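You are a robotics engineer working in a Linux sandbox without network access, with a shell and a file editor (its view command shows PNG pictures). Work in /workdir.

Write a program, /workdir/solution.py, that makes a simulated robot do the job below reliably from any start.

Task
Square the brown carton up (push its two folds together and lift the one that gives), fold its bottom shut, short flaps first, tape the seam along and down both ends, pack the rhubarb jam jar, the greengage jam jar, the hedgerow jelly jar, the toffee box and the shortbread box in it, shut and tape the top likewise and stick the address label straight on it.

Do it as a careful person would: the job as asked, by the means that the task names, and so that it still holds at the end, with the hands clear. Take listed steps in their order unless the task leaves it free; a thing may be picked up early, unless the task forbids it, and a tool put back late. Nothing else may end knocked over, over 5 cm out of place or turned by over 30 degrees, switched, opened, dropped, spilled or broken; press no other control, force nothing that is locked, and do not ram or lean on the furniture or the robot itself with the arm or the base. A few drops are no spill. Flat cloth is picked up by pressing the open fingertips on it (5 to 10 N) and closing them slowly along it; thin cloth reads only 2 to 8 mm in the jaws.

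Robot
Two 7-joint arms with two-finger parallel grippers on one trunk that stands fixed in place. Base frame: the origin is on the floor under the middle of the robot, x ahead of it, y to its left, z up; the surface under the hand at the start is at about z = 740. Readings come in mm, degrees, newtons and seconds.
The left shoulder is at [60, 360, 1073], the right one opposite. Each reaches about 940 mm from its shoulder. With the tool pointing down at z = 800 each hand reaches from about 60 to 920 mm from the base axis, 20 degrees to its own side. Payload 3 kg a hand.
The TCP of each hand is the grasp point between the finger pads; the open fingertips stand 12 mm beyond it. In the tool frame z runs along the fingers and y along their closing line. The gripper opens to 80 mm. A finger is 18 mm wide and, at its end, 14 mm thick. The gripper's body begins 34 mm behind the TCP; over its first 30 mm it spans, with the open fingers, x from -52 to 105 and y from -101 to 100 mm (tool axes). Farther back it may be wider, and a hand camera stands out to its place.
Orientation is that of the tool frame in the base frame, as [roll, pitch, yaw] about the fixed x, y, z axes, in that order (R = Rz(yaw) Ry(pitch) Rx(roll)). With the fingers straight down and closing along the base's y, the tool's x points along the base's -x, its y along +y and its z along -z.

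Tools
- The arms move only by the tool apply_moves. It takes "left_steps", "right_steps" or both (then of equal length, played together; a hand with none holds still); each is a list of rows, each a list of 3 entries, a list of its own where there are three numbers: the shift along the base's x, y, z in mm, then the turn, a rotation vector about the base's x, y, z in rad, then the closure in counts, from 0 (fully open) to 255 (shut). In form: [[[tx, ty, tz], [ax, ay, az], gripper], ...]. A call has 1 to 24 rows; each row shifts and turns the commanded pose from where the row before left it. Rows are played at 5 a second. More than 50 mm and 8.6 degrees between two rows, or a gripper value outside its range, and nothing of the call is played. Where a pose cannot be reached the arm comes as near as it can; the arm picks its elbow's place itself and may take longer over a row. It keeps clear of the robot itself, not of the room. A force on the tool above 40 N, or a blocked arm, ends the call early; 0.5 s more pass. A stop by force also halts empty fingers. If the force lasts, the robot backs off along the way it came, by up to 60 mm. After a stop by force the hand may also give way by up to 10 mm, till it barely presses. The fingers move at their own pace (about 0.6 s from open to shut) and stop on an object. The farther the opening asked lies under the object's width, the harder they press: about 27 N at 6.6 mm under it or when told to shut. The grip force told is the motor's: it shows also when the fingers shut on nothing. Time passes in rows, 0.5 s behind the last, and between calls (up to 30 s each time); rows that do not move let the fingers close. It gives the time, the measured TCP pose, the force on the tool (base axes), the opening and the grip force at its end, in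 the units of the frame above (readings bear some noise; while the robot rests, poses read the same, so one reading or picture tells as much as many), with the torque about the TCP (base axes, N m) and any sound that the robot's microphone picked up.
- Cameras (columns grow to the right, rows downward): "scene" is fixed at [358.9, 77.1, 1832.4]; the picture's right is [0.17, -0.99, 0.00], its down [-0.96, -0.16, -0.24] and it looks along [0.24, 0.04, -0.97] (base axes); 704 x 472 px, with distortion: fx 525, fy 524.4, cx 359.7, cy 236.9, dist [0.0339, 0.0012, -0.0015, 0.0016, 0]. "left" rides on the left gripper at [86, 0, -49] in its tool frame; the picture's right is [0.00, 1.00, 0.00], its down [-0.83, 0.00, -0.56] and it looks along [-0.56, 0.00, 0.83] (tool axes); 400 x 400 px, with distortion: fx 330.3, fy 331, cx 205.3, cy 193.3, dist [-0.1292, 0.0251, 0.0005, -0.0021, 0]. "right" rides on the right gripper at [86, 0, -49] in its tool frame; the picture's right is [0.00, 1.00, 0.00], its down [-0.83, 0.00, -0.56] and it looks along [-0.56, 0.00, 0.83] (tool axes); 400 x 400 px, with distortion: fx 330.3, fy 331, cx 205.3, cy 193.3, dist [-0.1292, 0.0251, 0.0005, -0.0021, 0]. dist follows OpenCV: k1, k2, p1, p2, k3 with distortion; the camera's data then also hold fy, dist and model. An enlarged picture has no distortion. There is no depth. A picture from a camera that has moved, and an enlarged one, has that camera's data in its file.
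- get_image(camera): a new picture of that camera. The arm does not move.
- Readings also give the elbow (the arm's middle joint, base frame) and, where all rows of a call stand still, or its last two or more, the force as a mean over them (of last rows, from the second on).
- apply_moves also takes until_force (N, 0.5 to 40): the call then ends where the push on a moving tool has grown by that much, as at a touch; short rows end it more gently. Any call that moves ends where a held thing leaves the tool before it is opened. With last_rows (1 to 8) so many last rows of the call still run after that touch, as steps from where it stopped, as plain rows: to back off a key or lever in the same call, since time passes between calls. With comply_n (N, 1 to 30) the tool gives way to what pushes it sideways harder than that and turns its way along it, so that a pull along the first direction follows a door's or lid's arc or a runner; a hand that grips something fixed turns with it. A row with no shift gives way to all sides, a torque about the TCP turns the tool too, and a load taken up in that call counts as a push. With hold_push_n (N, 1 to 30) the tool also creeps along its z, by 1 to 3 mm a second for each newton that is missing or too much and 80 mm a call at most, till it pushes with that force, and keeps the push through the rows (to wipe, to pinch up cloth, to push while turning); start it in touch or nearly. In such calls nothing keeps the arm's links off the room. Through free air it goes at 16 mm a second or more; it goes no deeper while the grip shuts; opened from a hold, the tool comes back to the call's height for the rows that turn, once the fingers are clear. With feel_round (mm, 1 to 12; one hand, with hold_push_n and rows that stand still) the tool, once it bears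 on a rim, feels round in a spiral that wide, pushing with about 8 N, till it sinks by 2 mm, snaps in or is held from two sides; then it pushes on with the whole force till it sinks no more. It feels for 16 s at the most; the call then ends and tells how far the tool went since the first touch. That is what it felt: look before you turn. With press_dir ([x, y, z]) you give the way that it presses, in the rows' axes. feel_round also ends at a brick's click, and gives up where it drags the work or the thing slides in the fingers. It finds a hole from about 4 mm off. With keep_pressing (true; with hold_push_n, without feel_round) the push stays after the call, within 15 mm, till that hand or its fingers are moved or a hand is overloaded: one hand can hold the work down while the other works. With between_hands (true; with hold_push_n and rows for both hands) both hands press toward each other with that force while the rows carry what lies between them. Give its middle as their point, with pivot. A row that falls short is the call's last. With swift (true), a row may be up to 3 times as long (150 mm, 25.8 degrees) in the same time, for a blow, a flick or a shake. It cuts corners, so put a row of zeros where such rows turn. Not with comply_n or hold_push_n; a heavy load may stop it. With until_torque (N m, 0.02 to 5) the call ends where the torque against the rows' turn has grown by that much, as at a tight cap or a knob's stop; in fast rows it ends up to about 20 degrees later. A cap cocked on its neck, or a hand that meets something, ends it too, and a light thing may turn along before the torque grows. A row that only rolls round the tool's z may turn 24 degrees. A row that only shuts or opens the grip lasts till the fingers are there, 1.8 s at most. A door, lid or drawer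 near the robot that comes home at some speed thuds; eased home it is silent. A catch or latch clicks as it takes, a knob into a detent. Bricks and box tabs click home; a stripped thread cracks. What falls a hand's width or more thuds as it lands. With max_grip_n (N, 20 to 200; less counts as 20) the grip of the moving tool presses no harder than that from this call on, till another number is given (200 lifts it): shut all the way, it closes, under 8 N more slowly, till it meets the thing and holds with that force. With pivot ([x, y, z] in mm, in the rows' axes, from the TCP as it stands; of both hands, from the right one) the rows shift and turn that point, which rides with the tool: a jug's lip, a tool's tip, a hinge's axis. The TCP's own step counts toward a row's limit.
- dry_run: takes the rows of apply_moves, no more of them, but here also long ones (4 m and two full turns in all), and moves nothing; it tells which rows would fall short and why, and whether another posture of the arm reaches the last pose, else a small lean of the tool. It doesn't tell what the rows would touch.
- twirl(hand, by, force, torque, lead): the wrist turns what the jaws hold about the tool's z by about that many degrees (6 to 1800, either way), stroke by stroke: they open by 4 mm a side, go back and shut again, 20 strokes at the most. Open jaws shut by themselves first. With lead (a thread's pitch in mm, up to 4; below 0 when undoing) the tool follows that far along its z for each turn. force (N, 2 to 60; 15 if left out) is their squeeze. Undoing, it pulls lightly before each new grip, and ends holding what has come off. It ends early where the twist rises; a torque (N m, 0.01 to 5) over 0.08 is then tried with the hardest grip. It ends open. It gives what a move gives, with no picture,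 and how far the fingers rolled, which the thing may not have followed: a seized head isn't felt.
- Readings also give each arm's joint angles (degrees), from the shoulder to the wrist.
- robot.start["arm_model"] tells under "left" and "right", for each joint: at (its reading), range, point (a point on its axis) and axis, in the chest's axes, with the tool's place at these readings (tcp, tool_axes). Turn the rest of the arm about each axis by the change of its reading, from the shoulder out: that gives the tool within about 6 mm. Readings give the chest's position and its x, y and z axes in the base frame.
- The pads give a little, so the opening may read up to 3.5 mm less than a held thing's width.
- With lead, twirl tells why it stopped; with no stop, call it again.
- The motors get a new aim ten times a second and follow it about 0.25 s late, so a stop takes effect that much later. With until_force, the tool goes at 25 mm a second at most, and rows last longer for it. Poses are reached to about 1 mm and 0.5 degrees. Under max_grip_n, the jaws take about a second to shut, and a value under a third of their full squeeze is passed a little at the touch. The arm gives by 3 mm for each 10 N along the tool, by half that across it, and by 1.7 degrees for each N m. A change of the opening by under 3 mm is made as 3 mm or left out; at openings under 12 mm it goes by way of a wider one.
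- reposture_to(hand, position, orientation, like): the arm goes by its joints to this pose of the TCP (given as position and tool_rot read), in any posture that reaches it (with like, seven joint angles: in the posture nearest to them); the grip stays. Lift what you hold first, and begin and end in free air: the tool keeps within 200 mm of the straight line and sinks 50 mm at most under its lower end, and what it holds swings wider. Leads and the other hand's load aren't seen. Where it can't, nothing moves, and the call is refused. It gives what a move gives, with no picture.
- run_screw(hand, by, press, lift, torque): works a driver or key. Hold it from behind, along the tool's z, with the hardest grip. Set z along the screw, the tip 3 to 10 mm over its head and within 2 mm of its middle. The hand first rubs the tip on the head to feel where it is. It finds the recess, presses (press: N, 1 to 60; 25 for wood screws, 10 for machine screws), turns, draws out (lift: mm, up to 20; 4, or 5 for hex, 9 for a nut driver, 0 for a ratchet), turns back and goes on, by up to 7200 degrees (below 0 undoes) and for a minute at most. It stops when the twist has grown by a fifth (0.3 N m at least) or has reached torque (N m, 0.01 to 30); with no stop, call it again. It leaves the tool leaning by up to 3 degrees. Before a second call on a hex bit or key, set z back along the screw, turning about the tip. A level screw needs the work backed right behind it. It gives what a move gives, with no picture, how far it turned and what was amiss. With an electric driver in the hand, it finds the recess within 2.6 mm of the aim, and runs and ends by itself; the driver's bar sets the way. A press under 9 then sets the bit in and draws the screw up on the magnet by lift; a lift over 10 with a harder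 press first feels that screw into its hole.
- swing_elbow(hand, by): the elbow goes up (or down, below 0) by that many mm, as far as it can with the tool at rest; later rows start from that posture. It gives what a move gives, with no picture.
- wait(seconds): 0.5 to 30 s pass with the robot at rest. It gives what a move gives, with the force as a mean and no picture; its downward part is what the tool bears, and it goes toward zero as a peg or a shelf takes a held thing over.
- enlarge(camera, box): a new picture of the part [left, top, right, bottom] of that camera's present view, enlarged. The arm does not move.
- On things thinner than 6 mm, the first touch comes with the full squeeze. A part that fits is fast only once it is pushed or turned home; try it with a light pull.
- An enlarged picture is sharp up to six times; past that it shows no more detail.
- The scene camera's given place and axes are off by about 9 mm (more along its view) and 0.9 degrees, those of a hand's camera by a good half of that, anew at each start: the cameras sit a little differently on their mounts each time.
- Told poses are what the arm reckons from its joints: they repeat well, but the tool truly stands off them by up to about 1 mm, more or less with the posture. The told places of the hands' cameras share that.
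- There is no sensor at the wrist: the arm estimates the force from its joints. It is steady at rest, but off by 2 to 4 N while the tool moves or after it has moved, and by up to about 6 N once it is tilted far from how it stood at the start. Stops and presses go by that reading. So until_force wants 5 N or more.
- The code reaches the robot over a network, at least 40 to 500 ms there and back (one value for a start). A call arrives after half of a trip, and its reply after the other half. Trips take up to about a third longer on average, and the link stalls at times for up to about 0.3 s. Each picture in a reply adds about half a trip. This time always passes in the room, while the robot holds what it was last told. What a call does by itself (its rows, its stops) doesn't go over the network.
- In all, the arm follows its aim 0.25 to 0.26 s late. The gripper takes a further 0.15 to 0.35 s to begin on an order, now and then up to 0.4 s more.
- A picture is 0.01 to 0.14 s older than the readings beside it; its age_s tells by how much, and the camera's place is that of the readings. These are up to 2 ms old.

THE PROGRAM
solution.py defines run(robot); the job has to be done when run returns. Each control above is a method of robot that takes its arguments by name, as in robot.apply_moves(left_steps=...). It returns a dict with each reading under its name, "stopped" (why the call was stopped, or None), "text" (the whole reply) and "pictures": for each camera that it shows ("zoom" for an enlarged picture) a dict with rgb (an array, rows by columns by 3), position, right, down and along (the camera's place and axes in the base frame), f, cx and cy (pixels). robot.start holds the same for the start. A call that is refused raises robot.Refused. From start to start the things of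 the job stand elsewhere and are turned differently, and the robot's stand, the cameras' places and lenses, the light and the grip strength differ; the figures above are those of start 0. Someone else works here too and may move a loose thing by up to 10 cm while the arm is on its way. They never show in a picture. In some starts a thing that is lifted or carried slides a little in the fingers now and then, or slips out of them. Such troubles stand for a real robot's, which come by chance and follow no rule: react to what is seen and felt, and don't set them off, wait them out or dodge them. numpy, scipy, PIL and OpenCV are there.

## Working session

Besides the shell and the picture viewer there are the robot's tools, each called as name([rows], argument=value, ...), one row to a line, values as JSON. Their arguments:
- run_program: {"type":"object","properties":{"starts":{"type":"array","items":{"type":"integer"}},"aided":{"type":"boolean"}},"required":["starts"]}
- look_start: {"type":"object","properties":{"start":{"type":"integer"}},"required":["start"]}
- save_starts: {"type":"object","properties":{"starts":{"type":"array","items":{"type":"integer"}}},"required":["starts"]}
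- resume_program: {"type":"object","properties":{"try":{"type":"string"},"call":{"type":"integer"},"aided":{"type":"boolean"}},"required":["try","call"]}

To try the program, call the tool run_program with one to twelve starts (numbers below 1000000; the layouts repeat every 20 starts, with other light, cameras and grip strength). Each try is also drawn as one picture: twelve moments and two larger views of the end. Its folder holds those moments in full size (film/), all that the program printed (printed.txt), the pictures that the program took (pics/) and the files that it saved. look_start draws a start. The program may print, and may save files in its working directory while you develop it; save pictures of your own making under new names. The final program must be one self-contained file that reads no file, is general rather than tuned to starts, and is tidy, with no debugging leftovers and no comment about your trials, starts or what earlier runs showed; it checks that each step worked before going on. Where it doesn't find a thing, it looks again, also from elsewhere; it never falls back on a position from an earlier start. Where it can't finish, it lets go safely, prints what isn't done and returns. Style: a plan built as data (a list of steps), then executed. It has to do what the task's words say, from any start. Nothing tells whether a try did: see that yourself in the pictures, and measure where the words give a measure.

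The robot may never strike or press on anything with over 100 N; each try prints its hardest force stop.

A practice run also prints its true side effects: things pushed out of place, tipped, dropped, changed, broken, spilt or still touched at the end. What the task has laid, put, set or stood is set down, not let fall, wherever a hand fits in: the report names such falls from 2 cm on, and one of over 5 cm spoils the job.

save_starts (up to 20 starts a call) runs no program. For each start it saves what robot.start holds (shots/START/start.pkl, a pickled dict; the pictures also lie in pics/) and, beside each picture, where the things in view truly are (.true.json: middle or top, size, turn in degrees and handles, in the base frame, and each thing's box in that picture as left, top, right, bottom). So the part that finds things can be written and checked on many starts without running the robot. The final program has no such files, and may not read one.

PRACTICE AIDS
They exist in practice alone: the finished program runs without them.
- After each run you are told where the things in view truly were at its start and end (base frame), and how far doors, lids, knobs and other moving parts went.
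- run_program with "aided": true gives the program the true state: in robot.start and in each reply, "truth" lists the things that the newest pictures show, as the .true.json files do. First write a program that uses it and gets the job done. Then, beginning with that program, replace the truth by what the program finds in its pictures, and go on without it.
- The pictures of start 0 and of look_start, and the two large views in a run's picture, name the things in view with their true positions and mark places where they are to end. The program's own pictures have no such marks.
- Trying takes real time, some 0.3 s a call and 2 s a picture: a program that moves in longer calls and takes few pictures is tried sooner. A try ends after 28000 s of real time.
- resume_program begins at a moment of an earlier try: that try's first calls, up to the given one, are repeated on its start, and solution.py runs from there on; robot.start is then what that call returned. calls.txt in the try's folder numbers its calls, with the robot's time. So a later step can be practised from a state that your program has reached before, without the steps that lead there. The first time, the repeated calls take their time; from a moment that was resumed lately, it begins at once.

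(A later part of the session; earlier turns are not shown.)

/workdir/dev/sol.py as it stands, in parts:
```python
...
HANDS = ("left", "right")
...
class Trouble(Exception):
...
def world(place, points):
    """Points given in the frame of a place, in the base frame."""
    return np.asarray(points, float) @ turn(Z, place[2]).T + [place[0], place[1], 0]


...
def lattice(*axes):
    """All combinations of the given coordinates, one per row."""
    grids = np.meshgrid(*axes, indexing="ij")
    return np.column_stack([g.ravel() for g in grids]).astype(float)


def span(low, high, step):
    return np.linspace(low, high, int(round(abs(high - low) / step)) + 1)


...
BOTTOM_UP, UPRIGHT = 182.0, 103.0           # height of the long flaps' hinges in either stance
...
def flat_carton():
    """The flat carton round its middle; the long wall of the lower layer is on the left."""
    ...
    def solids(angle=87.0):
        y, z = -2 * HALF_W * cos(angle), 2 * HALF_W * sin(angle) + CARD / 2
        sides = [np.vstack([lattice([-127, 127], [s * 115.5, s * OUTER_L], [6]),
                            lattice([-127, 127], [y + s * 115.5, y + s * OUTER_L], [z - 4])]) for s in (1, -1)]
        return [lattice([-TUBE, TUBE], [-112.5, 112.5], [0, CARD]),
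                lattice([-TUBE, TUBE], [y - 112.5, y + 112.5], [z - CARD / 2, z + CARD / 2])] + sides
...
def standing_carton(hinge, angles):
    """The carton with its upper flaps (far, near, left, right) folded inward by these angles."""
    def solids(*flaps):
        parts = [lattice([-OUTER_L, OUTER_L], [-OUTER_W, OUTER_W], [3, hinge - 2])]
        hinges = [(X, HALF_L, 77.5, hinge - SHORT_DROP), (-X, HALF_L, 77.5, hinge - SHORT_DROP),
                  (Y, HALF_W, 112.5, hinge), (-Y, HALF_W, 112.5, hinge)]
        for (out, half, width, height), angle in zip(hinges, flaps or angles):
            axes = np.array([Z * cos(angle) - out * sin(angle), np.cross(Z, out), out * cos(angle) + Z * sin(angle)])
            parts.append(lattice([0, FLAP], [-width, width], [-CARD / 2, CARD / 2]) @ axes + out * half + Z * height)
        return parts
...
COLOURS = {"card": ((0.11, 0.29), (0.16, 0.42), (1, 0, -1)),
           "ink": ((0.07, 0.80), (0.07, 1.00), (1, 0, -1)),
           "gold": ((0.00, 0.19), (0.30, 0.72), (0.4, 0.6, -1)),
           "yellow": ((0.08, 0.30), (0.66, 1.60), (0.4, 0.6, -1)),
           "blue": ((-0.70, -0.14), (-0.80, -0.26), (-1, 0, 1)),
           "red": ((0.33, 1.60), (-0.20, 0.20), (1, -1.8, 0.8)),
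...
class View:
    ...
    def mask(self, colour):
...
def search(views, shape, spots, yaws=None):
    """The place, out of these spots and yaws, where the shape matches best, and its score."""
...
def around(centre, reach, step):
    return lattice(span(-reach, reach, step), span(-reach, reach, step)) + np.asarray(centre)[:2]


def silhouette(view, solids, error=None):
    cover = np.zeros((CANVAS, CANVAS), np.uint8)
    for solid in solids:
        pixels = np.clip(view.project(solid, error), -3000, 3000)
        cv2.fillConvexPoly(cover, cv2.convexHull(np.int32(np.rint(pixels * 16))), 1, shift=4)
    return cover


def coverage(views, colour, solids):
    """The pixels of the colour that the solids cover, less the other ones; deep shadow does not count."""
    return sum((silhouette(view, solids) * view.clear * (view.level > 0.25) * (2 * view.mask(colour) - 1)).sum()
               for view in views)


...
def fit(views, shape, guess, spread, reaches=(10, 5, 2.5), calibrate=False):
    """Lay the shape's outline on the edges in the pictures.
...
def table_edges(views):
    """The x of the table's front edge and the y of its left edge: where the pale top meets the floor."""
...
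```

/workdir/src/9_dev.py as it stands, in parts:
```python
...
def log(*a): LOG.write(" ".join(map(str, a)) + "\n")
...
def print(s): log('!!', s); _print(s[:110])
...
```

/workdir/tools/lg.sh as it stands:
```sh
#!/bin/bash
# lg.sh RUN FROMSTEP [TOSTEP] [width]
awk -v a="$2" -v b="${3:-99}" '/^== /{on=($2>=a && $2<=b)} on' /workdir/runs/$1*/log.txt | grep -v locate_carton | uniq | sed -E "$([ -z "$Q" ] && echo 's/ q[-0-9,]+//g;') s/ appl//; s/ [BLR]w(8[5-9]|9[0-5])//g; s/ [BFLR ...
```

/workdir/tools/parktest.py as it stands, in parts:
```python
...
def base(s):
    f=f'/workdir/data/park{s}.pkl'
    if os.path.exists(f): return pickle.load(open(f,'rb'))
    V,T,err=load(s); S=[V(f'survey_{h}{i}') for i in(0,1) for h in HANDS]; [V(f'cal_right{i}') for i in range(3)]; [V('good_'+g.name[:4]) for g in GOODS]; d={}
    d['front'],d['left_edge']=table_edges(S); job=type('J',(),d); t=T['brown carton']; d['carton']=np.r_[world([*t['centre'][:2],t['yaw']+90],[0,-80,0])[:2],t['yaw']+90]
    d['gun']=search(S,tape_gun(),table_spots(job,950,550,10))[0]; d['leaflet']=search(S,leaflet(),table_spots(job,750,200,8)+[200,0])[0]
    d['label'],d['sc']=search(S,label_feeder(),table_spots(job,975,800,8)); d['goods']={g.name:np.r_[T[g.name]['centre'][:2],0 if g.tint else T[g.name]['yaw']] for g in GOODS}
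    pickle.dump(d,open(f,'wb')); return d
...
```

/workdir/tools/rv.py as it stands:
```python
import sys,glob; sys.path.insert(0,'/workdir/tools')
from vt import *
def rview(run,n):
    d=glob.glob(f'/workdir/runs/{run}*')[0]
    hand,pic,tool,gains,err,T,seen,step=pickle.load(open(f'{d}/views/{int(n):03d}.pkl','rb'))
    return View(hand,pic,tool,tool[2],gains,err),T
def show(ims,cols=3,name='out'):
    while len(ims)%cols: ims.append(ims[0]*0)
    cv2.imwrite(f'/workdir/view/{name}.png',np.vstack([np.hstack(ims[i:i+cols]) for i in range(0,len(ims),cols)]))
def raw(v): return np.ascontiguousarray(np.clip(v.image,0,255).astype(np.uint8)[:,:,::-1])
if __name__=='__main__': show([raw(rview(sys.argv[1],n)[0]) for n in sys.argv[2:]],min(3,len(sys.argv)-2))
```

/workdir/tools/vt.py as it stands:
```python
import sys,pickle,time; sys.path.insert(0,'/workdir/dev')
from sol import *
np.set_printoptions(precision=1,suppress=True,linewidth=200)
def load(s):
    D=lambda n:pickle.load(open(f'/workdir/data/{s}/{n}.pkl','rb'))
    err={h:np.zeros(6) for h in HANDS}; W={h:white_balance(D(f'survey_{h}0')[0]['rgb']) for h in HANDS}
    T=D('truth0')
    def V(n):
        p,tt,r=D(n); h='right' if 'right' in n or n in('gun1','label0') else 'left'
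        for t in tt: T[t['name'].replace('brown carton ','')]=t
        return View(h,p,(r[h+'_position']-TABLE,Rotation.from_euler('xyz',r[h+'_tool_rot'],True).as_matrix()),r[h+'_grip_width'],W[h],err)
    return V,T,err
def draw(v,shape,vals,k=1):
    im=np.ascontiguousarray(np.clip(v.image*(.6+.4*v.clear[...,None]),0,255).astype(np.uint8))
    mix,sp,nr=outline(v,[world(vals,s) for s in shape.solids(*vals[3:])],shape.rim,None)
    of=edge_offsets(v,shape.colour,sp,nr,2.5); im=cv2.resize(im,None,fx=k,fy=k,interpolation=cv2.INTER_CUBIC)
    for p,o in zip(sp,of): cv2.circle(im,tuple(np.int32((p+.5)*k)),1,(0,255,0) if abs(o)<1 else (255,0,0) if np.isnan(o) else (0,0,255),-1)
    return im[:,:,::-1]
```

```bash
cd /workdir && cat src/20_things.py src/30_vision.py
```

```text
# ------------------------------------------------------------------ the things

# The carton: half sizes to the middle of the walls and to their outsides.
CARD, FLAP, WALL = 3.5, 80.0, 101.0
HALF_L, HALF_W = 117.0, 81.7
OUTER_L, OUTER_W = 118.5, 83.5
TUBE = 131.0                                # half length of the open tube
BOTTOM_UP, UPRIGHT = 182.0, 103.0           # height of the long flaps' hinges in either stance
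SHORT_DROP = 4.0                            # the short flaps' hinges lie this much lower
FEEDER = 75.0                               # height of the label's feeder

# colour: what it looks like; solids: convex parts as corner lists, for any extra parameters;
# rim: outline edges count from this height up; on, off: points that show the colour or not.
Shape = namedtuple("Shape", "colour solids rim on off yaws")


def flat_carton():
    """The flat carton round its middle; the long wall of the lower layer is on the left."""
    solids = [lattice([-TUBE, TUBE], [-31.5, 191.5], [0, 3.5]),
              lattice([-TUBE, TUBE], [-191, 31.5], [9, 12.5]),
              lattice([-127.5, 127.5], [38.5, 191.5], [6.5, 10]),
              lattice([-127.5, 127.5], [-191, -38.5], [2.5, 6]),
              lattice([-50, 50], [-195, 195], [3, 10])]
    on = np.vstack([border(120, 185, 10, 30), border(60, 100, 10, 60)])
    return Shape("card", lambda: solids, 0, on, border(142, 206, 10, 30), span(-90, 85, 5))


def lying_tube():
    """The opened carton on its long wall; the parameter is the angle of the short walls."""
    def solids(angle=87.0):
        y, z = -2 * HALF_W * cos(angle), 2 * HALF_W * sin(angle) + CARD / 2
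        sides = [np.vstack([lattice([-127, 127], [s * 115.5, s * OUTER_L], [6]),
                            lattice([-127, 127], [y + s * 115.5, y + s * OUTER_L], [z - 4])]) for s in (1, -1)]
        return [lattice([-TUBE, TUBE], [-112.5, 112.5], [0, CARD]),
                lattice([-TUBE, TUBE], [y - 112.5, y + 112.5], [z - CARD / 2, z + CARD / 2])] + sides
    on = np.vstack([border(120, 104, 165, 30) - 8 * Y, border(120, 104, 3, 30)])
    return Shape("card", solids, 0, on, border(160, 145, 165, 30), span(-30, 30, 5))


def standing_carton(hinge, angles):
    """The carton with its upper flaps (far, near, left, right) folded inward by these angles."""
    def solids(*flaps):
        parts = [lattice([-OUTER_L, OUTER_L], [-OUTER_W, OUTER_W], [3, hinge - 2])]
        hinges = [(X, HALF_L, 77.5, hinge - SHORT_DROP), (-X, HALF_L, 77.5, hinge - SHORT_DROP),
                  (Y, HALF_W, 112.5, hinge), (-Y, HALF_W, 112.5, hinge)]
        for (out, half, width, height), angle in zip(hinges, flaps or angles):
            axes = np.array([Z * cos(angle) - out * sin(angle), np.cross(Z, out), out * cos(angle) + Z * sin(angle)])
            parts.append(lattice([0, FLAP], [-width, width], [-CARD / 2, CARD / 2]) @ axes + out * half + Z * height)
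        return parts
    on = np.vstack([border(110, 75, 8, 30), border(110, 75, hinge - 5, 30)]
                   + [0.85 * part + 0.15 * part.mean(0) for part in solids()[1:]])
    return Shape("card", solids, 0, on, border(220, 190, hinge, 40), span(-30, 30, 5))


def jar():
    on = np.vstack([ring(19, [62], count=12), ring(9, [62], count=4)])
    return Shape("gold", lambda: [ring(22.7, [52, 62])], 61, on, ring(32, [62], count=16), [0])


def packet(colour, half, height):
    solid = lattice([-half, half], [-20, 20], [0, height])
    on = lattice(span(5 - half, half - 5, 10), [-14, -6, 6, 14], [height])
    return Shape(colour, lambda: [solid], height - 1, on, border(half + 7, 27, height), span(-90, 80, 10))


def tape_gun():
    """The gun on its side: x runs along the handle to the nose, the roll lies toward +y."""
    solids = [lattice([-152, -21], [-26.5, -5.5], [12, 46]), ring(38, [54, 55], (38.5, 11))]
    on = np.vstack([lattice(span(-145, -30, 8), [-16], [46]), ring(28, [55], (38.5, 11), 16)])
    off = np.vstack([lattice(span(-145, -30, 16), [-40, 8], [46]), ring(47, [55], (38.5, 11), 16)])
    return Shape("red", lambda: solids, 0, on, off, span(-180, 174, 6))


def address_label(height):
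    solid = lattice([-57, 57], [-38, 38], [height])
    return Shape("white", lambda: [solid], 0, border(53, 34, height, 8), border(62, 43, height, 8), span(-24, 24, 3))


def label_feeder():
    """The feeder, known by the dark top that shows round the label; the origin is the label's middle."""
    on = np.vstack([lattice(span(-20, 75, 12), [-50, 50], [FEEDER]), lattice([66, 78], span(-48, 48, 12), [FEEDER])])
    off = np.vstack([lattice(span(-50, 50, 12), [-33, 0, 33], [FEEDER]), lattice([98], span(-60, 60, 15), [FEEDER])])
    return Shape("dark", None, 0, on, off, span(-30, 30, 6))


def leaflet():
    """The leaning leaflet, known by its drawings; the origin is the middle of its front edge."""
    def sheet(points):
        return np.array([[up * cos(63), across, up * sin(63)] for across, up in points])
    drawings = [(y + dy, 48 + up) for y in (102, -103) for dy, up in ((-28, 0), (28, 0), (0, 24))]
    drawings += [(y + dy, 140) for y in (150, 50, -50) for dy in (-18, 18)]
    drawings += [(y, 228) for y in (150, 50, -50, -150)]
    paper = [(y, 45) for y in (-190, -170, -35, 0, 35, 170, 190)] + [(y, 140) for y in (-180, -150, -120)]
    paper += [(y, up) for y in (-100, 0, 100) for up in (0, 98, 185)]
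    return Shape("ink", None, 0, sheet(drawings), sheet(paper), span(-24, 24, 3))


# tint: the colour of a jar's jam; half: half length; width: what the fingers span; slot: its place in
# the carton; offset: how far off its middle a box is taken, so that the finger goes between two jars.
Good = namedtuple("Good", "name shape tint height half width slot offset")
GOODS = [Good("rhubarb jam jar", jar(), (0.36, -0.04), 62, 25, 50, (-66, 24), 0),
         Good("greengage jam jar", jar(), (-0.05, 0.30), 62, 25, 50, (66, 24), 0),
         Good("hedgerow jelly jar", jar(), (0.06, -0.03), 62, 25, 50, (0, 24), 0),
         Good("toffee box", packet("blue", 30, 60), None, 60, 30, 40, (-40, -28), 7),
         Good("shortbread box", packet("yellow", 40, 55), None, 55, 40, 40, (40, -28), 7)]


# ------------------------------------------------------------------ vision

# Ranges of log(red / green) and log(green / blue) after white balance, and the mix of the
# channels that drops at the thing's outline.
COLOURS = {"card": ((0.11, 0.29), (0.16, 0.42), (1, 0, -1)),
           "ink": ((0.07, 0.80), (0.07, 1.00), (1, 0, -1)),
           "gold": ((0.00, 0.19), (0.30, 0.72), (0.4, 0.6, -1)),
           "yellow": ((0.08, 0.30), (0.66, 1.60), (0.4, 0.6, -1)),
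           "blue": ((-0.70, -0.14), (-0.80, -0.26), (-1, 0, 1)),
           "red": ((0.33, 1.60), (-0.20, 0.20), (1, -1.8, 0.8)),
           "dark": ((-0.18, 0.01), (-0.22, -0.04), None),
           "white": ((-0.07, 0.07), (-0.09, 0.10), (0.3, 0.4, 0.3))}
CANVAS, MIDDLE = 440, 220.0


def white_balance(rgb):
    """Channel gains that make the table top, the largest bright and even patch, grey."""
    image = cv2.GaussianBlur(rgb.astype(np.float32), (0, 0), 1.5)
    level, kernel = image.min(2), np.ones((9, 9))
    even = cv2.morphologyEx(level, cv2.MORPH_GRADIENT, kernel) < 0.1 * level
    bright = even & (level > np.percentile(level, 70))
    unclipped = bright & (image.max(2) < 245)
    grey = np.median(image[unclipped if unclipped.sum() > 2000 else bright], axis=0)
    return grey.mean() / grey


class View:
    """A hand camera's picture, freed of distortion, and where it was taken from."""

    def __init__(self, hand, picture, tool, opening, gains, mount_error):
        self.hand, self.focal, self.mount_error = hand, picture["f"], mount_error
        self.origin = picture["position"] - TABLE
        self.axes = np.column_stack([picture["right"], picture["down"], picture["along"]])
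        lens = np.array([[picture["f"], 0, picture["cx"]], [0, picture["fy"], picture["cy"]], [0, 0, 1]])
        ideal = np.array([[self.focal, 0, MIDDLE], [0, self.focal, MIDDLE], [0, 0, 1]])
        u, v = cv2.initUndistortRectifyMap(lens, np.array(picture["dist"], float), None, ideal,
                                           (CANVAS, CANVAS), cv2.CV_32FC1)
        raw = cv2.remap(picture["rgb"].astype(np.float32), u, v, cv2.INTER_LINEAR, borderMode=cv2.BORDER_REPLICATE)
        self.glare = raw.max(2) > 247
        self.image = cv2.GaussianBlur(raw * np.float32(gains), (0, 0), 0.6)
        self.level = self.image.mean(2) / np.percentile(self.image.mean(2), 85)
        rows, columns = picture["rgb"].shape[:2]
        self.clear = np.float32((u > 1) & (v > 1) & (u < columns - 2) & (v < rows - 2))
        self.clear[[0, -1]] = self.clear[:, [0, -1]] = 0
        for side in (1, -1):
            finger = np.vstack([lattice([-13, 13], [opening / 2 - 3, opening / 2 + 19], [15]),
                                lattice([-15, 15], [opening / 2 - 3, opening / 2 + 31], [-22, -34])])
            corners = self.project(finger * [1, side, 1] @ tool[1].T + tool[0])
            cv2.fillConvexPoly(self.clear, cv2.convexHull(np.int32(corners)), 0)
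        self.masks = {}

    def project(self, points, error=None):
        error = self.mount_error[self.hand] if error is None else error
        seen = ((points - self.origin) @ self.axes - error[:3]) @ Rotation.from_rotvec(error[3:], True).as_matrix()
        return MIDDLE + self.focal * seen[..., :2] / np.maximum(seen[..., 2:], 1)

    def mask(self, colour):
        if colour not in self.masks:
            logs = np.log(cv2.GaussianBlur(self.image, (0, 0), 0.6) + 4)
            (a0, a1), (b0, b1), _ = COLOURS[colour]
            a, b = logs[..., 0] - logs[..., 1], logs[..., 1] - logs[..., 2]
            mask = (a > a0) & (a < a1) & (b > b0) & (b < b1)
            if colour == "gold":
                mask |= self.gleam(mask | (self.glare & (b > 0.1)))
            if colour == "white":
                mask = mask & (self.level > 0.5) | self.glare
            if colour == "dark":
                mask &= self.level < 0.62
            self.masks[colour] = np.float32(mask)
        return self.masks[colour]

    def gleam(self, gold):
        """Glare on the lids: small overexposed patches that are mostly ringed with gold."""
        count, labels = cv2.connectedComponents(np.uint8(self.glare))
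        rims = cv2.dilate(np.float32(labels), np.ones((5, 5))).astype(int) * ~self.glare
        ringed = np.bincount(rims[gold], minlength=count) > 0.4 * np.bincount(rims.ravel(), minlength=count)
        ringed[0] = False
        return cv2.morphologyEx(np.uint8(ringed[labels] | gold), cv2.MORPH_CLOSE, np.ones((3, 3))) > 0


def pick(image, pixels):
    """Values of an image at the nearest pixels; those outside read as its edge."""
    index = np.clip(np.rint(pixels).astype(int), 0, CANVAS - 1)
    return image[index[..., 1], index[..., 0]]


def share(views, colour, points):
    """The part of the points (last axis but one) that shows the colour, and the part in sight."""
    hits = seen = 0
    for view in views:
        pixels = view.project(points)
        clear = pick(view.clear, pixels)
        hits, seen = hits + clear * pick(view.mask(colour), pixels), seen + clear
    in_sight = (seen > 0).sum(-1)
    return (hits / np.maximum(seen, 1)).sum(-1) / np.maximum(in_sight, 0.7 * points.shape[-2]), in_sight / points.shape[-2]


def search(views, shape, spots, yaws=None):
    """The place, out of these spots and yaws, where the shape matches best, and its score."""
    best = (-np.inf, None)
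    shifts = np.column_stack([spots, np.zeros(len(spots))])[:, None]
    for yaw in shape.yaws if yaws is None else yaws:
        on = share(views, shape.colour, world((0, 0, yaw), shape.on) + shifts)[0]
        likely = np.argsort(-on)[:200]
        score = on[likely] - 0.6 * share(views, shape.colour, world((0, 0, yaw), shape.off) + shifts[likely])[0]
        if score.max() > best[0]:
            best = (score.max(), np.append(spots[likely[score.argmax()]], yaw))
    return best[1], best[0]


def around(centre, reach, step):
    return lattice(span(-reach, reach, step), span(-reach, reach, step)) + np.asarray(centre)[:2]


def silhouette(view, solids, error=None):
    cover = np.zeros((CANVAS, CANVAS), np.uint8)
    for solid in solids:
        pixels = np.clip(view.project(solid, error), -3000, 3000)
        cv2.fillConvexPoly(cover, cv2.convexHull(np.int32(np.rint(pixels * 16))), 1, shift=4)
    return cover


def coverage(views, colour, solids):
    """The pixels of the colour that the solids cover, less the other ones; deep shadow does not count."""
    return sum((silhouette(view, solids) * view.clear * (view.level > 0.25) * (2 * view.mask(colour) - 1)).sum()
               for view in views)


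def outline(view, solids, lowest, error):
    """Points on the outline of the solids, as mixes of two corners, with outward image normals."""
    corners, first, found = np.vstack(solids), 0, []
    for solid in solids:
        own = np.clip(view.project(solid, error), -3000, 3000)
        hull = cv2.convexHull(np.float32(own), returnPoints=False).ravel()
        for i, j in zip(hull, np.roll(hull, 1)):
            edge = own[j] - own[i]
            length = np.linalg.norm(edge)
            if min(solid[i, 2], solid[j, 2]) >= lowest and length > 1:
                normal = np.array([edge[1], -edge[0]]) / length
                normal *= np.sign(normal @ (own[i] - own.mean(0)))
                count = max(1, int(length / 5))
                found += [(first + i, first + j, (k + 0.5) / count, *normal) for k in range(count)]
        first += len(solid)
    found = np.array(found).reshape(-1, 5)
    mix = np.zeros((len(found), len(corners)))
    for column, weight in ((0, 1 - found[:, 2]), (1, found[:, 2])):
        mix[np.arange(len(found)), found[:, column].astype(int)] = weight
    normals, spots = found[:, 3:], view.project(mix @ corners, error)
    keep = (pick(silhouette(view, solids, error), spots + 2.5 * normals) == 0) & (pick(view.clear, spots) > 0)
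    return mix[keep], spots[keep], normals[keep]


def edge_offsets(view, colour, spots, normals, reach):
    """How far along each normal the colour ends (NaN where it does not), in pixels."""
    steps = np.arange(-reach - 3, reach + 3.25, 0.5)
    probes = np.float32(spots[:, None] + steps[:, None] * normals[:, None])

    def profile(image):
        return cv2.remap(image, probes[..., 0], probes[..., 1], cv2.INTER_LINEAR)

    signal = profile(view.image @ np.float32(COLOURS[colour][2]))
    mask, clear = profile(view.mask(colour)), profile(view.clear)
    drop = signal[:, 4:-8] - signal[:, 8:-4]
    valid = (mask[:, :-12] > 0.5) & (clear[:, :-12] * clear[:, 12:] > 0.99) & (drop > 5)
    if colour != "white":
        valid &= mask[:, 12:] < 0.5
    offsets = steps[6:-6]
    peak = (drop * valid * (1 - 0.5 * (offsets / reach) ** 2)).argmax(1)
    near = np.abs(offsets - offsets[peak][:, None]) <= 1.5
    weight = near * np.maximum(drop - 0.5 * drop[np.arange(len(peak)), peak][:, None], 0)
    return np.where(valid.any(1), (weight * offsets).sum(1) / (weight.sum(1) + 1e-9), np.nan)


def fit(views, shape, guess, spread, reaches=(10, 5, 2.5), calibrate=False):
    """Lay the shape's outline on the edges in the pictures.

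    The parameters are a place and what else the shape takes; with calibrate, the cameras'
    mounting errors follow. Returns them and, for each view, the matched part of the outline.
    """
    size = len(guess)
    prior, spread = np.array(guess, float), np.array(spread, float)
    if calibrate:
        prior, spread = np.r_[prior, np.zeros(12)], np.r_[spread, np.tile([4, 4, 4, 0.5, 0.5, 0.5], 2)]

    def solids(values):
        return [world(values, solid) for solid in shape.solids(*values[3:size])]

    def error(view, values):
        return values[size:].reshape(2, 6)[HANDS.index(view.hand)] if calibrate else None

    def misses(values, matches):
        corners = np.vstack(solids(values))
        return [((view.project(mix @ corners, error(view, values)) - edges) * normals).sum(1)
                for view, mix, edges, normals, _ in matches]

    values = prior.copy()
    for reach in reaches:
        matches = []
        for view in views:
            mix, spots, normals = outline(view, solids(values), shape.rim, error(view, values))
            offsets = edge_offsets(view, shape.colour, spots, normals, reach) if len(spots) else np.zeros(0)
            hit = ~np.isnan(offsets)
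            matches.append((view, mix[hit], (spots + offsets[:, None] * normals)[hit], normals[hit], len(spots)))
        scale = reach / 5
        values = least_squares(lambda v: np.concatenate(misses(v, matches) + [0.3 * (v - prior) / spread]),
                               values, bounds=(prior - 3 * spread, prior + 3 * spread), x_scale=spread,
                               loss="cauchy", f_scale=scale, max_nfev=25).x
    return values, np.array([(np.abs(miss) < 1.5).sum() / max(match[4], 8)
                             for miss, match in zip(misses(values, matches), matches)])


def table_edges(views):
    """The x of the table's front edge and the y of its left edge: where the pale top meets the floor."""
    xs, ys = span(160, 760, 4), span(-320, 720, 4)
    pale = 0
    for view in views:
        top = cv2.morphologyEx(view.mask("white"), cv2.MORPH_OPEN, np.ones((7, 7)))
        pale = np.maximum(pale, pick(top * view.clear, view.project(lattice(xs, ys, [0]))))
    pale = pale.reshape(len(xs), len(ys))
    rows = np.flatnonzero(np.convolve(pale.mean(1) > 0.15, np.ones(8), "valid") == 8)
    if not len(rows):
        return None
    columns = np.flatnonzero(np.convolve(pale[rows[0]:].mean(0) > 0.3, np.ones(4), "valid") == 4)
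    return (xs[rows[0]], ys[columns[-1] + 3]) if len(columns) else None
```

```bash
cd /workdir && tools/lg.sh 063_start45 6 6 230 | grep -v "fit card" | head -30; for r in 063_start48 063_start59 061_start0 061_start4 061_start1 061_start5; do grep -E "square_up" runs/$r/log.txt | sed -n 3,4p | sed -E 's/ q[-0-9,]+//g' | cut -c1-200; done; rm -f view/out.png; python3 tools/rv.py 063_start57 150 153 156 159 162 165
```

```text
== 6 square the carton up @108 t=230 
109 square_up:1021 |l 502,240,112 F1,0,-1 w55 |r 502,-145,120 F-0,-2,0 w80 (502,103,742 y-90.0 t0) Bw178 
110 square_up:1022 |l 502,236,15 F1,-0,0 w55 |r 502,-143,25 F-1,-1,1 w80 (502,103,742 y-90.0 t0) Bw178 
111 square_up:1023 |l 501,227,12 F-0,36,3 w55 |r 504,-133,22 F1,-36,2 w80 (502,103,742 y-90.0 t0) Bw178 
112 square_up:1033 |l 501,242,14 F2,-1,1 w55 |r 504,-104,127 F-0,1,1 w80 (501,109,742 y-89.0 t0) Bw174 Lw6 Rw6 ['stops so far: 1, the hardest at 42 N'] stopped in row 18 (right hand): the force on the tool passed its limit at 42 N
!! square the carton up: stopped in row 18 (right hand): the force on the tool passed its limit at 42 N (the readings are from after the stop)
 est [501.4 23.8 0. ]
== 6 square the carton up @112 t=247 AGAIN
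126 square_up:1021 |l 498,245,114 F-1,1,1 w55 |r 506,-141,120 F-0,-2,2 w80 (501,109,742 y-89.0 t0) Bw174 Lw6 Rw6 ['stops so far: 1, the hardest at 42 N'] 
127 square_up:1022 |l 498,240,17 F1,1,-1 w55 |r 506,-138,25 F-0,-1,0 w80 (501,109,742 y-89.0 t0) Bw176 Lw4 Rw4 ['stops so far: 1, the hardest at 42 N'] 
128 square_up:1023 |l 498,231,14 F-0,34,4 w55 |r 507,-128,22 F-1,-35,4 w80 (501,108,742 y-89.0 t0) Bw177 Lw3 Rw3 ['stops so far: 1, the hardest at 42 N'] 
129 square_up:1033 |l 498,238,17 F1,2,-3 w55 |r 503,-36,162 F1,-2,-0 w80 (500,108,746 y-89.0 t2) Bw112 Lw68 Rw68 ['stops so far: 1, the hardest at 42 N'] 
130 square_up:1033 |l 498,239,17 F2,1,-2 w55 |r 503,18,176 F-0,-3,2 w80 (500,107,747 y-89.0 t2) ['stops so far: 1, the hardest at 42 N'] 
131 square_up:1034 |l 498,239,27 F0,1,-2 w55 (501,107,742 y-89.0 t0) ['stops so far: 1, the hardest at 42 N'] 
132 square_up:1036 |l 499,159,27 F1,2,-1 w55 |r 503,-61,176 F-1,-2,-0 w80 (501,27,742 y-89.0 t0) ['stops so far: 1, the hardest at 42 N'] 
133 square_up:1037 |r 503,-59,172 F-2,-4,6 w80 (501,27,742 y-89.0 t0) ['stops so far: 1, the hardest at 42 N'] 
134 square_up:1038 |l 495,298,273 F0,1,-0 w55 (501,27,742 y-89.0 t0) ['stops so far: 1, the hardest at 42 N'] 
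135 overbend:1009 |r 500,56,141 F-1,-1,4 w80 (502,30,742 y-89.0 t0) Bw49 Lw131 Rw131 ['stops so far: 1, the hardest at 42 N'] 
136 overbend:1010 wait (501,30,742 y-88.0 t0) Bw49 Lw131 Rw131 ['stops so far: 1, the hardest at 42 N'] 
137 overbend:1011 |r 503,-72,191 F-0,-2,1 w80 (501,30,742 y-88.0 t0) Bw99 Lw81 Rw81 ['stops so far: 1, the hardest at 42 N'] 
 est [500.9 20.7 1.5]
89 square_up:1023 appl |l 525,237,12 F1,36,2 w55 |r 528,-123,22 F-0,-34,2 w80 (525,114,742 y-90.0 t0) Bw177 Lw3 Rw3  
90 square_up:1033 appl |l 524,243,15 F-0,3,-1 w55 |r 526,-31,162 F0,-3,0 w80 (525,114,746 y-90.0 t2) Bw113 Lw67 Rw67  
110 square_up:1023 appl |l 500,339,14 F1,34,0 w55 |r 500,-21,21 F-1,-33,5 w80 (499,215,742 y-90.0 t0) Bw177 Lw3 Rw3  
111 square_up:1033 appl |l 501,345,16 F3,3,-1 w55 |r 498,71,163 F0,-2,0 w80 (499,217,746 y-90.0 t2) Bw112 Lw68 Rw68  
99 square_up:1009 appl |l 601,342,13 F-1,30,2 w55 |r 602,-18,22 F-1,-30,4 w80 (602,218,742 y-90.0 t0) Bw177 Lw3 Rw3  
100 square_up:1019 appl |l 601,347,16 F-1,3,-1 w55 |r 599,74,162 F0,-3,2 w80 (601,219,746 y-90.0 t2) Bw112 Lw68 Rw68  
112 square_up:1009 appl |l 525,276,12 F1,32,0 w55 |r 528,-84,22 F-3,-32,2 w80 (525,153,742 y-89.0 t0) Bw177 Lw3 Rw3  
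113 square_up:1019 appl |l 526,283,15 F-0,4,1 w54 |r 526,8,162 F-2,-1,2 w80 (525,154,745 y-89.0 t2) Bw113 Lw67 Rw67  
129 square_up:1007 appl |l 504,375,114 F1,-1,-0 w55 |r 502,-10,120 F-0,1,1 w80 (501,239,742 y-90.0 t0) Bw178  
130 square_up:1008 appl |l 504,371,14 F2,-1,-1 w55 |r 502,-8,22 F-1,2,-0 w80 (501,239,742 y-90.0 t0) Bw178  
110 square_up:1009 appl |l 504,220,13 F-1,35,6 w54 |r 502,-139,22 F1,-36,2 w80 (502,97,742 y-90.0 t0) Bw177 Lw3 Rw3  
111 square_up:1019 appl |l 504,226,15 F1,1,-1 w55 |r 501,-47,162 F-0,-4,1 w80 (503,97,746 y-90.0 t2) Bw112 Lw68 Rw68  
```

View /workdir/view/out.png

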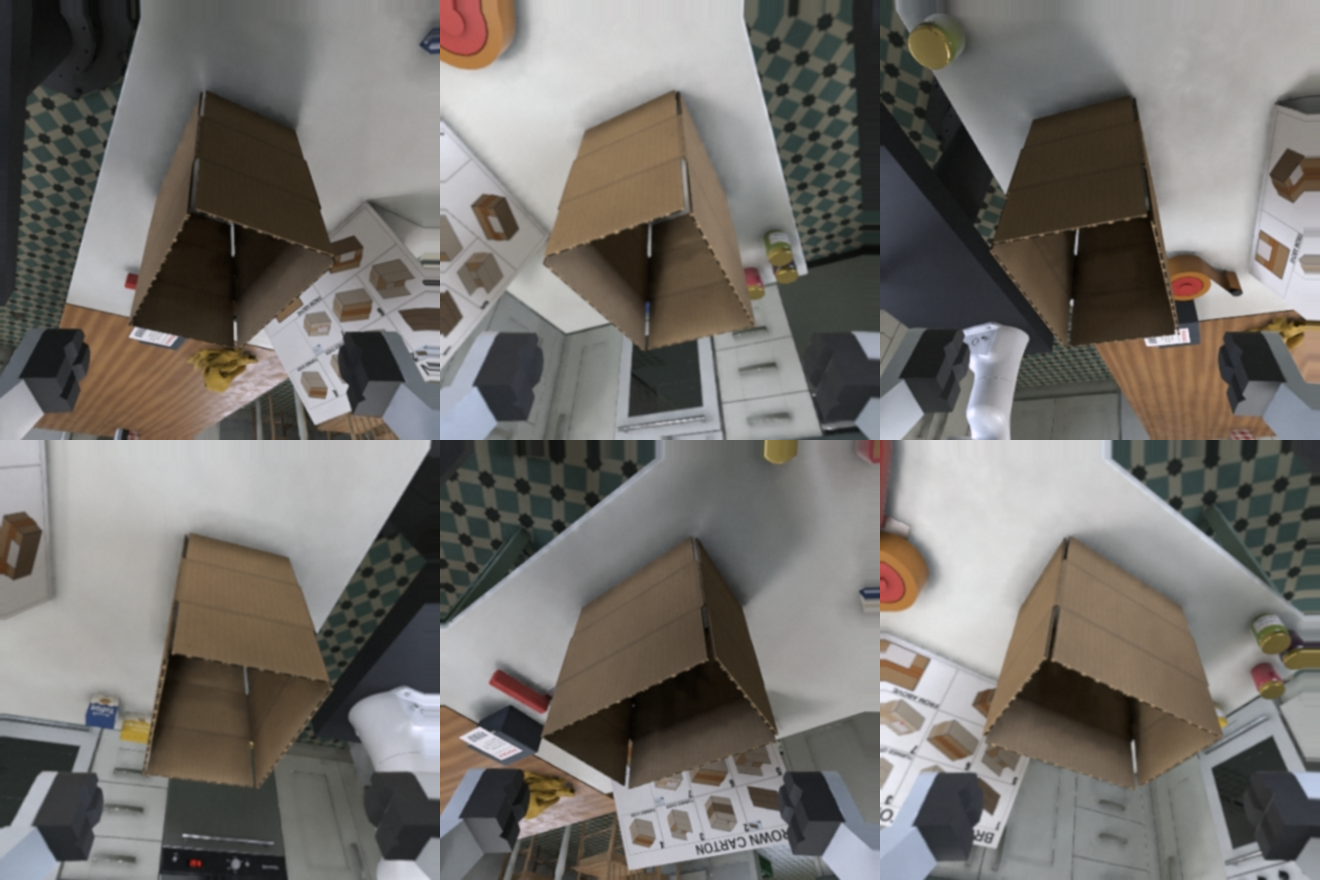

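```bash
cd /workdir && cat > /tmp/m.py <<'E'
import sys; sys.path.insert(0,'/workdir/tools')
from rv import *
ims=[]
for n in (150,153,156,159,162,165):
    v,T=rview('063_start57',n); im=raw(v); m=v.mask('card')
    im2=im.copy(); im2[m>0]=(0,255,0); im2[(m==0)&(v.level<=.25)]=(255,0,0); ims.append(im2)
    if n in(150,156):
        logs=np.log(cv2.GaussianBlur(v.image,(0,0),.6)+4)
        for x,y in ((250,150),(250,200),(190,280),(270,280),(170,230),(200,170),(230,280),(160,280)):
            print(n,(x,y),v.image[y,x],'%.2f %.2f lev %.2f'%(logs[y,x,0]-logs[y,x,1],logs[y,x,1]-logs[y,x,2],v.level[y,x]))
show(ims)
E
rm -f view/out.png; python3 /tmp/m.py
```

```text
150 (250, 150) [50.6 41.5 27.8] 0.18 0.35 lev 0.26
150 (250, 200) [52.8 43.3 29.1] 0.18 0.36 lev 0.27
150 (190, 280) [35.1 27.5 16.7] 0.22 0.42 lev 0.17
150 (270, 280) [60.8 53.2 43.5] 0.13 0.18 lev 0.34
150 (170, 230) [96.1 81.6 67.1] 0.16 0.18 lev 0.52
150 (200, 170) [51.1 42.6 31.6] 0.16 0.26 lev 0.27
150 (230, 280) [18.2 12.3  6.7] 0.30 0.42 lev 0.08
150 (160, 280) [27.1 20.4 11.7] 0.24 0.43 lev 0.13
156 (250, 150) [56.1 46.6 31.5] 0.17 0.35 lev 0.26
156 (250, 200) [58.2 47.7 32.9] 0.18 0.34 lev 0.27
156 (190, 280) [28.4 22.5 15.4] 0.21 0.32 lev 0.13
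156 (270, 280) [30.9 23.6 13.1] 0.23 0.48 lev 0.13
156 (170, 230) [65.2 54.1 38. ] 0.17 0.32 lev 0.31
156 (200, 170) [58.2 47.2 32.8] 0.19 0.33 lev 0.27
156 (230, 280) [43.4 33.3 21.5] 0.24 0.38 lev 0.19
156 (160, 280) [85.5 69.5 53.5] 0.20 0.25 lev 0.41
```

View /workdir/view/out.png

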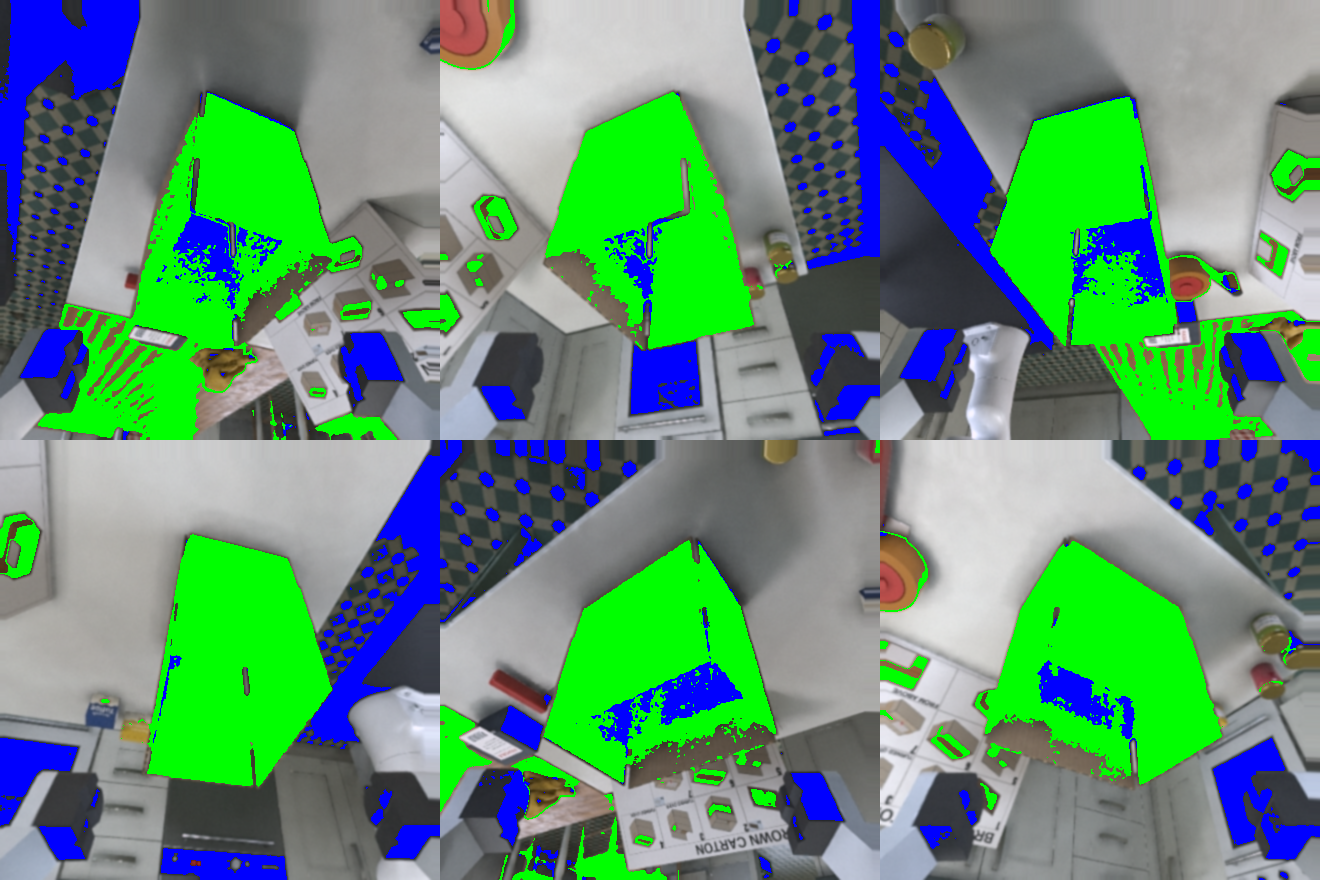

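```bash
cd /workdir && cat > tools/groups.py <<'E'
import sys,re,glob,os; sys.path.insert(0,'/workdir/tools')
from rv import *
def groups(pat='0[56]*'):
    for d in sorted(glob.glob('/workdir/runs/'+pat)):
        if not os.path.exists(d+'/log.txt') or not os.path.isdir(d+'/views'): continue
        have={int(f[:-4]) for f in os.listdir(d+'/views')}; step=0; ns=[]; fits=[]; last=None
        def flush():
            if fits and ns:
                g,v,q=max(fits[-2:],key=lambda f:np.mean(f[2]))
                if len(v)==7: return (os.path.basename(d),step0,list(ns),g[3:],v)
        for l in open(d+'/log.txt'):
            w=l.split()
            if l.startswith('=='): step=int(w[1])
            if len(w)>2 and w[1].startswith('locate_carton') and w[0].isdigit():
                n=int(w[0])
                if last is None: step0=step
                last=n
                if w[2]=='appl' and n+1 in have: ns.append(n+1)
            elif l.startswith('   fit card') and last:
                a=[np.array(x.split(),float) for x in re.findall(r'\[([^\]]*)\]',l)]; fits.append(a)
            elif l.startswith('   flaps'): pass
            elif last:
                r=flush()
                if r: yield r
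                ns=[];fits=[];last=None
def hinge_of(step): return BOTTOM_UP if step<14 else UPRIGHT
if __name__=='__main__':
    G=list(groups()); print(len(G),sorted({g[0] for g in G}))
    I=[];O=[]
    for run,step,ns,ang,v in G:
        sh=standing_carton(hinge_of(step),ang)
        for n in ns:
            vw,T=rview(run,n); s=silhouette(vw,[world(v,x) for x in sh.solids(*v[3:])])
            logs=np.log(cv2.GaussianBlur(vw.image,(0,0),.6)+4); f=np.dstack([logs[...,0]-logs[...,1],logs[...,1]-logs[...,2],vw.level])
            ins=(cv2.erode(s,np.ones((9,9)))>0)&(vw.clear>0); out=(cv2.dilate(s,np.ones((31,31)))>0)&(cv2.dilate(s,np.ones((7,7)))==0)&(vw.clear>0)
            I.append(f[ins][::20]);O.append(f[out][::10])
    pickle.dump((G,I,O),open('/tmp/groups.pkl','wb'))
    I,O=np.vstack(I),np.vstack(O); I=I[I[:,2]>.2]; O=O[O[:,2]>.2]
    ea=np.arange(-.01,.33,.02); eb=np.arange(-.02,.52,.03)
    for nm,A in(('in',I),('out',O)):
        H=np.histogram2d(A[:,0],A[:,1],[ea,eb])[0]/len(A)*1e4
        print(nm,'     ',' '.join('%4.2f'%b for b in eb[:-1]))
        for a,r in zip(ea,H): print('  %5.2f '%a,' '.join('%4d'%x for x in r))
E
python3 tools/groups.py
```

```text
96 ['053_start3', '054_start3', '055_start3', '057_start4', '061_start0', '061_start1', '061_start4', '061_start5', '063_start45', '063_start48', '063_start57', '063_start59']
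in       -0.02 0.01 0.04 0.07 0.10 0.13 0.16 0.19 0.22 0.25 0.28 0.31 0.34 0.37 0.40 0.43 0.46 0.49
  -0.01     6    1    0    0    0    0    0    0    0    0    0    0    0    0    0    0    0    0
   0.01    21    7    1    0    0    0    0    0    0    0    0    0    0    0    0    0    0    0
   0.03    11   10    5    1    0    0    0    0    0    0    0    0    0    0    0    0    0    0
   0.05     0    4    5    3    1    0    0    0    0    0    0    0    0    0    0    0    0    0
   0.07     0    0    2    4    3    1    0    0    0    0    0    0    0    0    0    0    0    0
   0.09     0    0    0    1    4    3    1    0    0    0    0    0    0    0    0    0    0    0
   0.11     0    0    0    0    1   16    8    4    3    0    0    0    0    0    0    0    0    1
   0.13     0    0    0    0    0   18   80  253  465   25    1    0    0    0    0    0    0    0
   0.15     0    0    0    0    0    1   80  316  642  215  129    6    3    1    0    0    1    1
   0.17     0    0    0    0    0    0    3   67  457 1054  615  160   58    9    1    0    0    0
   0.19     0    0    0    0    0    0    0    3   60  746 1167  498  244   28    2    0    0    0
   0.21     0    0    0    0    0    0    0    0   15   61  339  741  177   20    1    0    0    0
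   0.23     0    0    0    0    0    0    0    0    6   59   51  129   92   21    8    1    0    0
   0.25     0    0    0    0    0    0    0    0    0    0    3    9   10   16   11    4    1    0
   0.27     0    0    0    0    0    0    0    0    0    0    0    2    3    4    9    4    2    1
   0.29     0    0    0    0    0    0    0    0    0    0    0    1    4    8   13   13    3    0
out       -0.02 0.01 0.04 0.07 0.10 0.13 0.16 0.19 0.22 0.25 0.28 0.31 0.34 0.37 0.40 0.43 0.46 0.49
  -0.01  2158 2101  163   26   57   13    0    0    0    0    0    0    0    0    0    0    0    0
   0.01   786  973  521   25   15    8    0    0    0    0    0    0    0    0    0    0    0    0
   0.03    40  103  237  121    5    4    1    0    0    0    0    0    0    0    0    0    0    0
   0.05     5   13   35   52    2    2    2    2    1    1    0    0    0    0    0    0    0    0
   0.07     2    3    8   14   12    1    0    0    1    2    1    1    1    0    0    0    0    0
   0.09     1    2    5    6    9    3    0    0    0    0    0    1    2    1    2    1    1    0
   0.11     2    1    2    3    5    6    1    0    0    0    0    0    0    0    1    2    4    4
   0.13     1    1    0    2    3    5    4    2    0    0    0    0    0    0    0    0    0    2
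   0.15     1    0    0    0    3    4    3    5    2    0    0    0    0    0    0    0    0    0
   0.17     1    0    0    0    0    3    4    6   15    4    1    0    0    0    0    0    0    0
   0.19     0    0    0    0    0    1    2    5    8   12    5    1    0    0    0    0    0    0
   0.21     0    0    0    0    0    0    0    4    3    4   12   12    3    1    0    0    0    0
   0.23     0    0    0    0    0    0    0    1    3    6    8   12    5    0    0    0    0    0
   0.25     0    0    0    0    0    0    0    0    1    5   10   18    6    1    0    0    0    0
   0.27     0    0    0    0    0    0    0    0    0    1    8   16    7    2    0    0    0    0
   0.29     0    0    0    0    0    0    0    0    0    0    2    7    4    3    1    0    0    0
```

```bash
cd /workdir && nproc && cat > /tmp/ev.py <<'E'
import sys; sys.path.insert(0,'/workdir/tools')
from groups import *
import sol
from multiprocessing import Pool
cv2.setNumThreads(1)
G=pickle.load(open('/tmp/groups.pkl','rb'))[0]
def ev(a):
    (run,step,ns,ang,v),rng=a; sol.COLOURS['card']=rng+((1,0,-1),)
    views=[rview(run,n)[0] for n in ns[:2]]; sh=standing_carton(hinge_of(step),ang)
    val,q=fit(views,sh,[*v[:3],*ang],[15,15,6]+[12]*4,(16,10,5,2.5))
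    def match(flap,change): return coverage(views,'card',[world(val,s) for s in sh.solids(*(ang+change*np.eye(4)[flap]))])-6*abs(change)
    ch=[max(span(-120,120,5),key=lambda c:match(f,c)) for f in range(4)]
    return np.abs(np.minimum(ang+ch,90)-ang).max(),q.mean(),np.linalg.norm(val[:2]-v[:2])
G=[g for g in G if g[0]>='057']
with Pool(4) as p:
    R=[np.array(p.map(ev,[(g,r) for g in G])) for r in (((.11,.29),(.16,.42)),((.11,.29),(.12,.42)),((.10,.29),(.09,.44)))]
for r in R: print(np.percentile(r,[0,5,50,90,100],axis=0).T.round(2).tolist())
for i,g in enumerate(G):
    if max(r[i,0] for r in R)>=15 or min(r[i,1] for r in R)<.52 or max(r[i,2] for r in R)>1.5: print(g[0],g[1],g[3],[r[i].round(2).tolist() for r in R])
E
OMP_NUM_THREADS=1 python3 /tmp/ev.py
```

```text
2
[[0.0, 0.0, 0.0, 5.0, 25.0], [0.47, 0.56, 0.71, 0.86, 0.9], [0.01, 0.02, 0.05, 0.14, 0.79]]
[[0.0, 0.0, 0.0, 5.0, 10.0], [0.47, 0.58, 0.71, 0.86, 0.9], [0.01, 0.02, 0.06, 0.16, 0.75]]
[[0.0, 0.0, 0.0, 5.0, 5.0], [0.49, 0.58, 0.71, 0.86, 0.91], [0.01, 0.02, 0.06, 0.16, 0.8]]
061_start4 11 [90. 90. 90. 90.] [[0.0, 0.48, 0.09], [0.0, 0.47, 0.08], [0.0, 0.49, 0.09]]
061_start4 11 [90. 90. 90. 90.] [[0.0, 0.52, 0.17], [0.0, 0.52, 0.05], [0.0, 0.54, 0.26]]
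063_start57 7 [0. 0. 0. 0.] [[25.0, 0.47, 0.4], [5.0, 0.67, 0.46], [0.0, 0.67, 0.47]]
```

```bash
cd /workdir && cat > /tmp/ev2.py <<'E'
import sys,os; sys.path.insert(0,'/workdir/tools')
from vt import *
import sol
from multiprocessing import Pool
cv2.setNumThreads(1)
def ev(a):
    s,rng=a; sol.COLOURS['card']=rng+((1,0,-1),)
    V,T,err=load(s); sv=[V(f'survey_{h}{i}') for i in(0,1) for h in HANDS]; cv=[V(f'cal_{h}{i}') for h in HANDS for i in range(3)]
    f,l=table_edges(sv); spots=lattice(span(f+10,f+560,12),span(l-750,l-200,12))
    g,sc=search(sv,flat_carton(),spots); g=search(cv,flat_carton(),around(g,120,10))[0]
    v,q=fit(cv+sv,flat_carton(),g,[30,30,10],(16,10,5,2.5,2.5),calibrate=True)
    c=T['brown carton']; tp=world((*c['centre'][:2],c['yaw']+90),[0,-80,0])
    return sc,q[:6].min(),*(v[:2]-tp[:2])
S=[s for s in range(20) if os.path.exists(f'/workdir/data/{s}/cal_left0.pkl')]
with Pool(2) as p: R=[np.array(p.map(ev,[(s,r) for s in S])) for r in (((.11,.29),(.16,.42)),((.10,.29),(.09,.44)))]
np.set_printoptions(precision=2)
print(np.column_stack([S,*R]))
E
time OMP_NUM_THREADS=1 python3 /tmp/ev2.py
```

```text
[[ 0.    0.97  0.93 -0.52  0.6   0.98  0.93 -0.53  0.6 ]
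 [ 1.    0.81  0.89  2.06 -0.48  0.85  0.88  2.06 -0.49]
 [ 2.    0.86  0.74  1.13 -1.08  0.87  0.74  1.14 -1.08]
 [ 3.    0.91  0.84  0.29 -1.05  0.93  0.84  0.3  -1.02]
 [ 4.    0.87  0.9   0.01 -1.64  0.87  0.9  -0.02 -1.68]
 [ 5.    0.97  0.94  0.02 -1.84  1.    0.93  0.02 -1.84]
 [ 6.    0.88  0.5   1.65 -0.45  0.94  0.5   1.64 -0.44]
 [ 7.    0.91  0.94 -0.02  1.27  0.91  0.94 -0.01  1.28]
 [ 8.    0.97  0.88 -0.13 -0.89  1.    0.89 -0.14 -0.89]
 [ 9.    0.87  0.94 -1.74 -0.23  0.86  0.94 -1.74 -0.24]
 [10.    0.91  0.87  0.11 -0.46  0.93  0.86  0.1  -0.48]
 [11.    0.86  0.68 -0.88 -1.38  0.86  0.69 -0.88 -1.37]
 [12.    0.97  0.9   1.02  0.17  0.97  0.9   1.02  0.17]
 [13.    1.    0.93 -0.49 -1.3   1.    0.93 -0.49 -1.3 ]
 [14.    0.87  0.89 -0.51 -0.12  0.85  0.87 -0.49 -0.08]
 [15.    0.98  0.92  1.21 -0.86  0.98  0.92  1.21 -0.86]
 [16.    0.97  0.7   1.94  0.46  0.98  0.7   1.93  0.49]
 [17.    0.88  0.96  0.54  0.51  0.9   0.95  0.55  0.51]
 [18.    0.85  0.96  0.84  0.76  0.87  0.96  0.84  0.76]
 [19.    1.    0.88 -0.16 -0.51  1.    0.88 -0.16 -0.5 ]]
real	1m14.533s
user	2m4.128s
sys	0m8.140s
```

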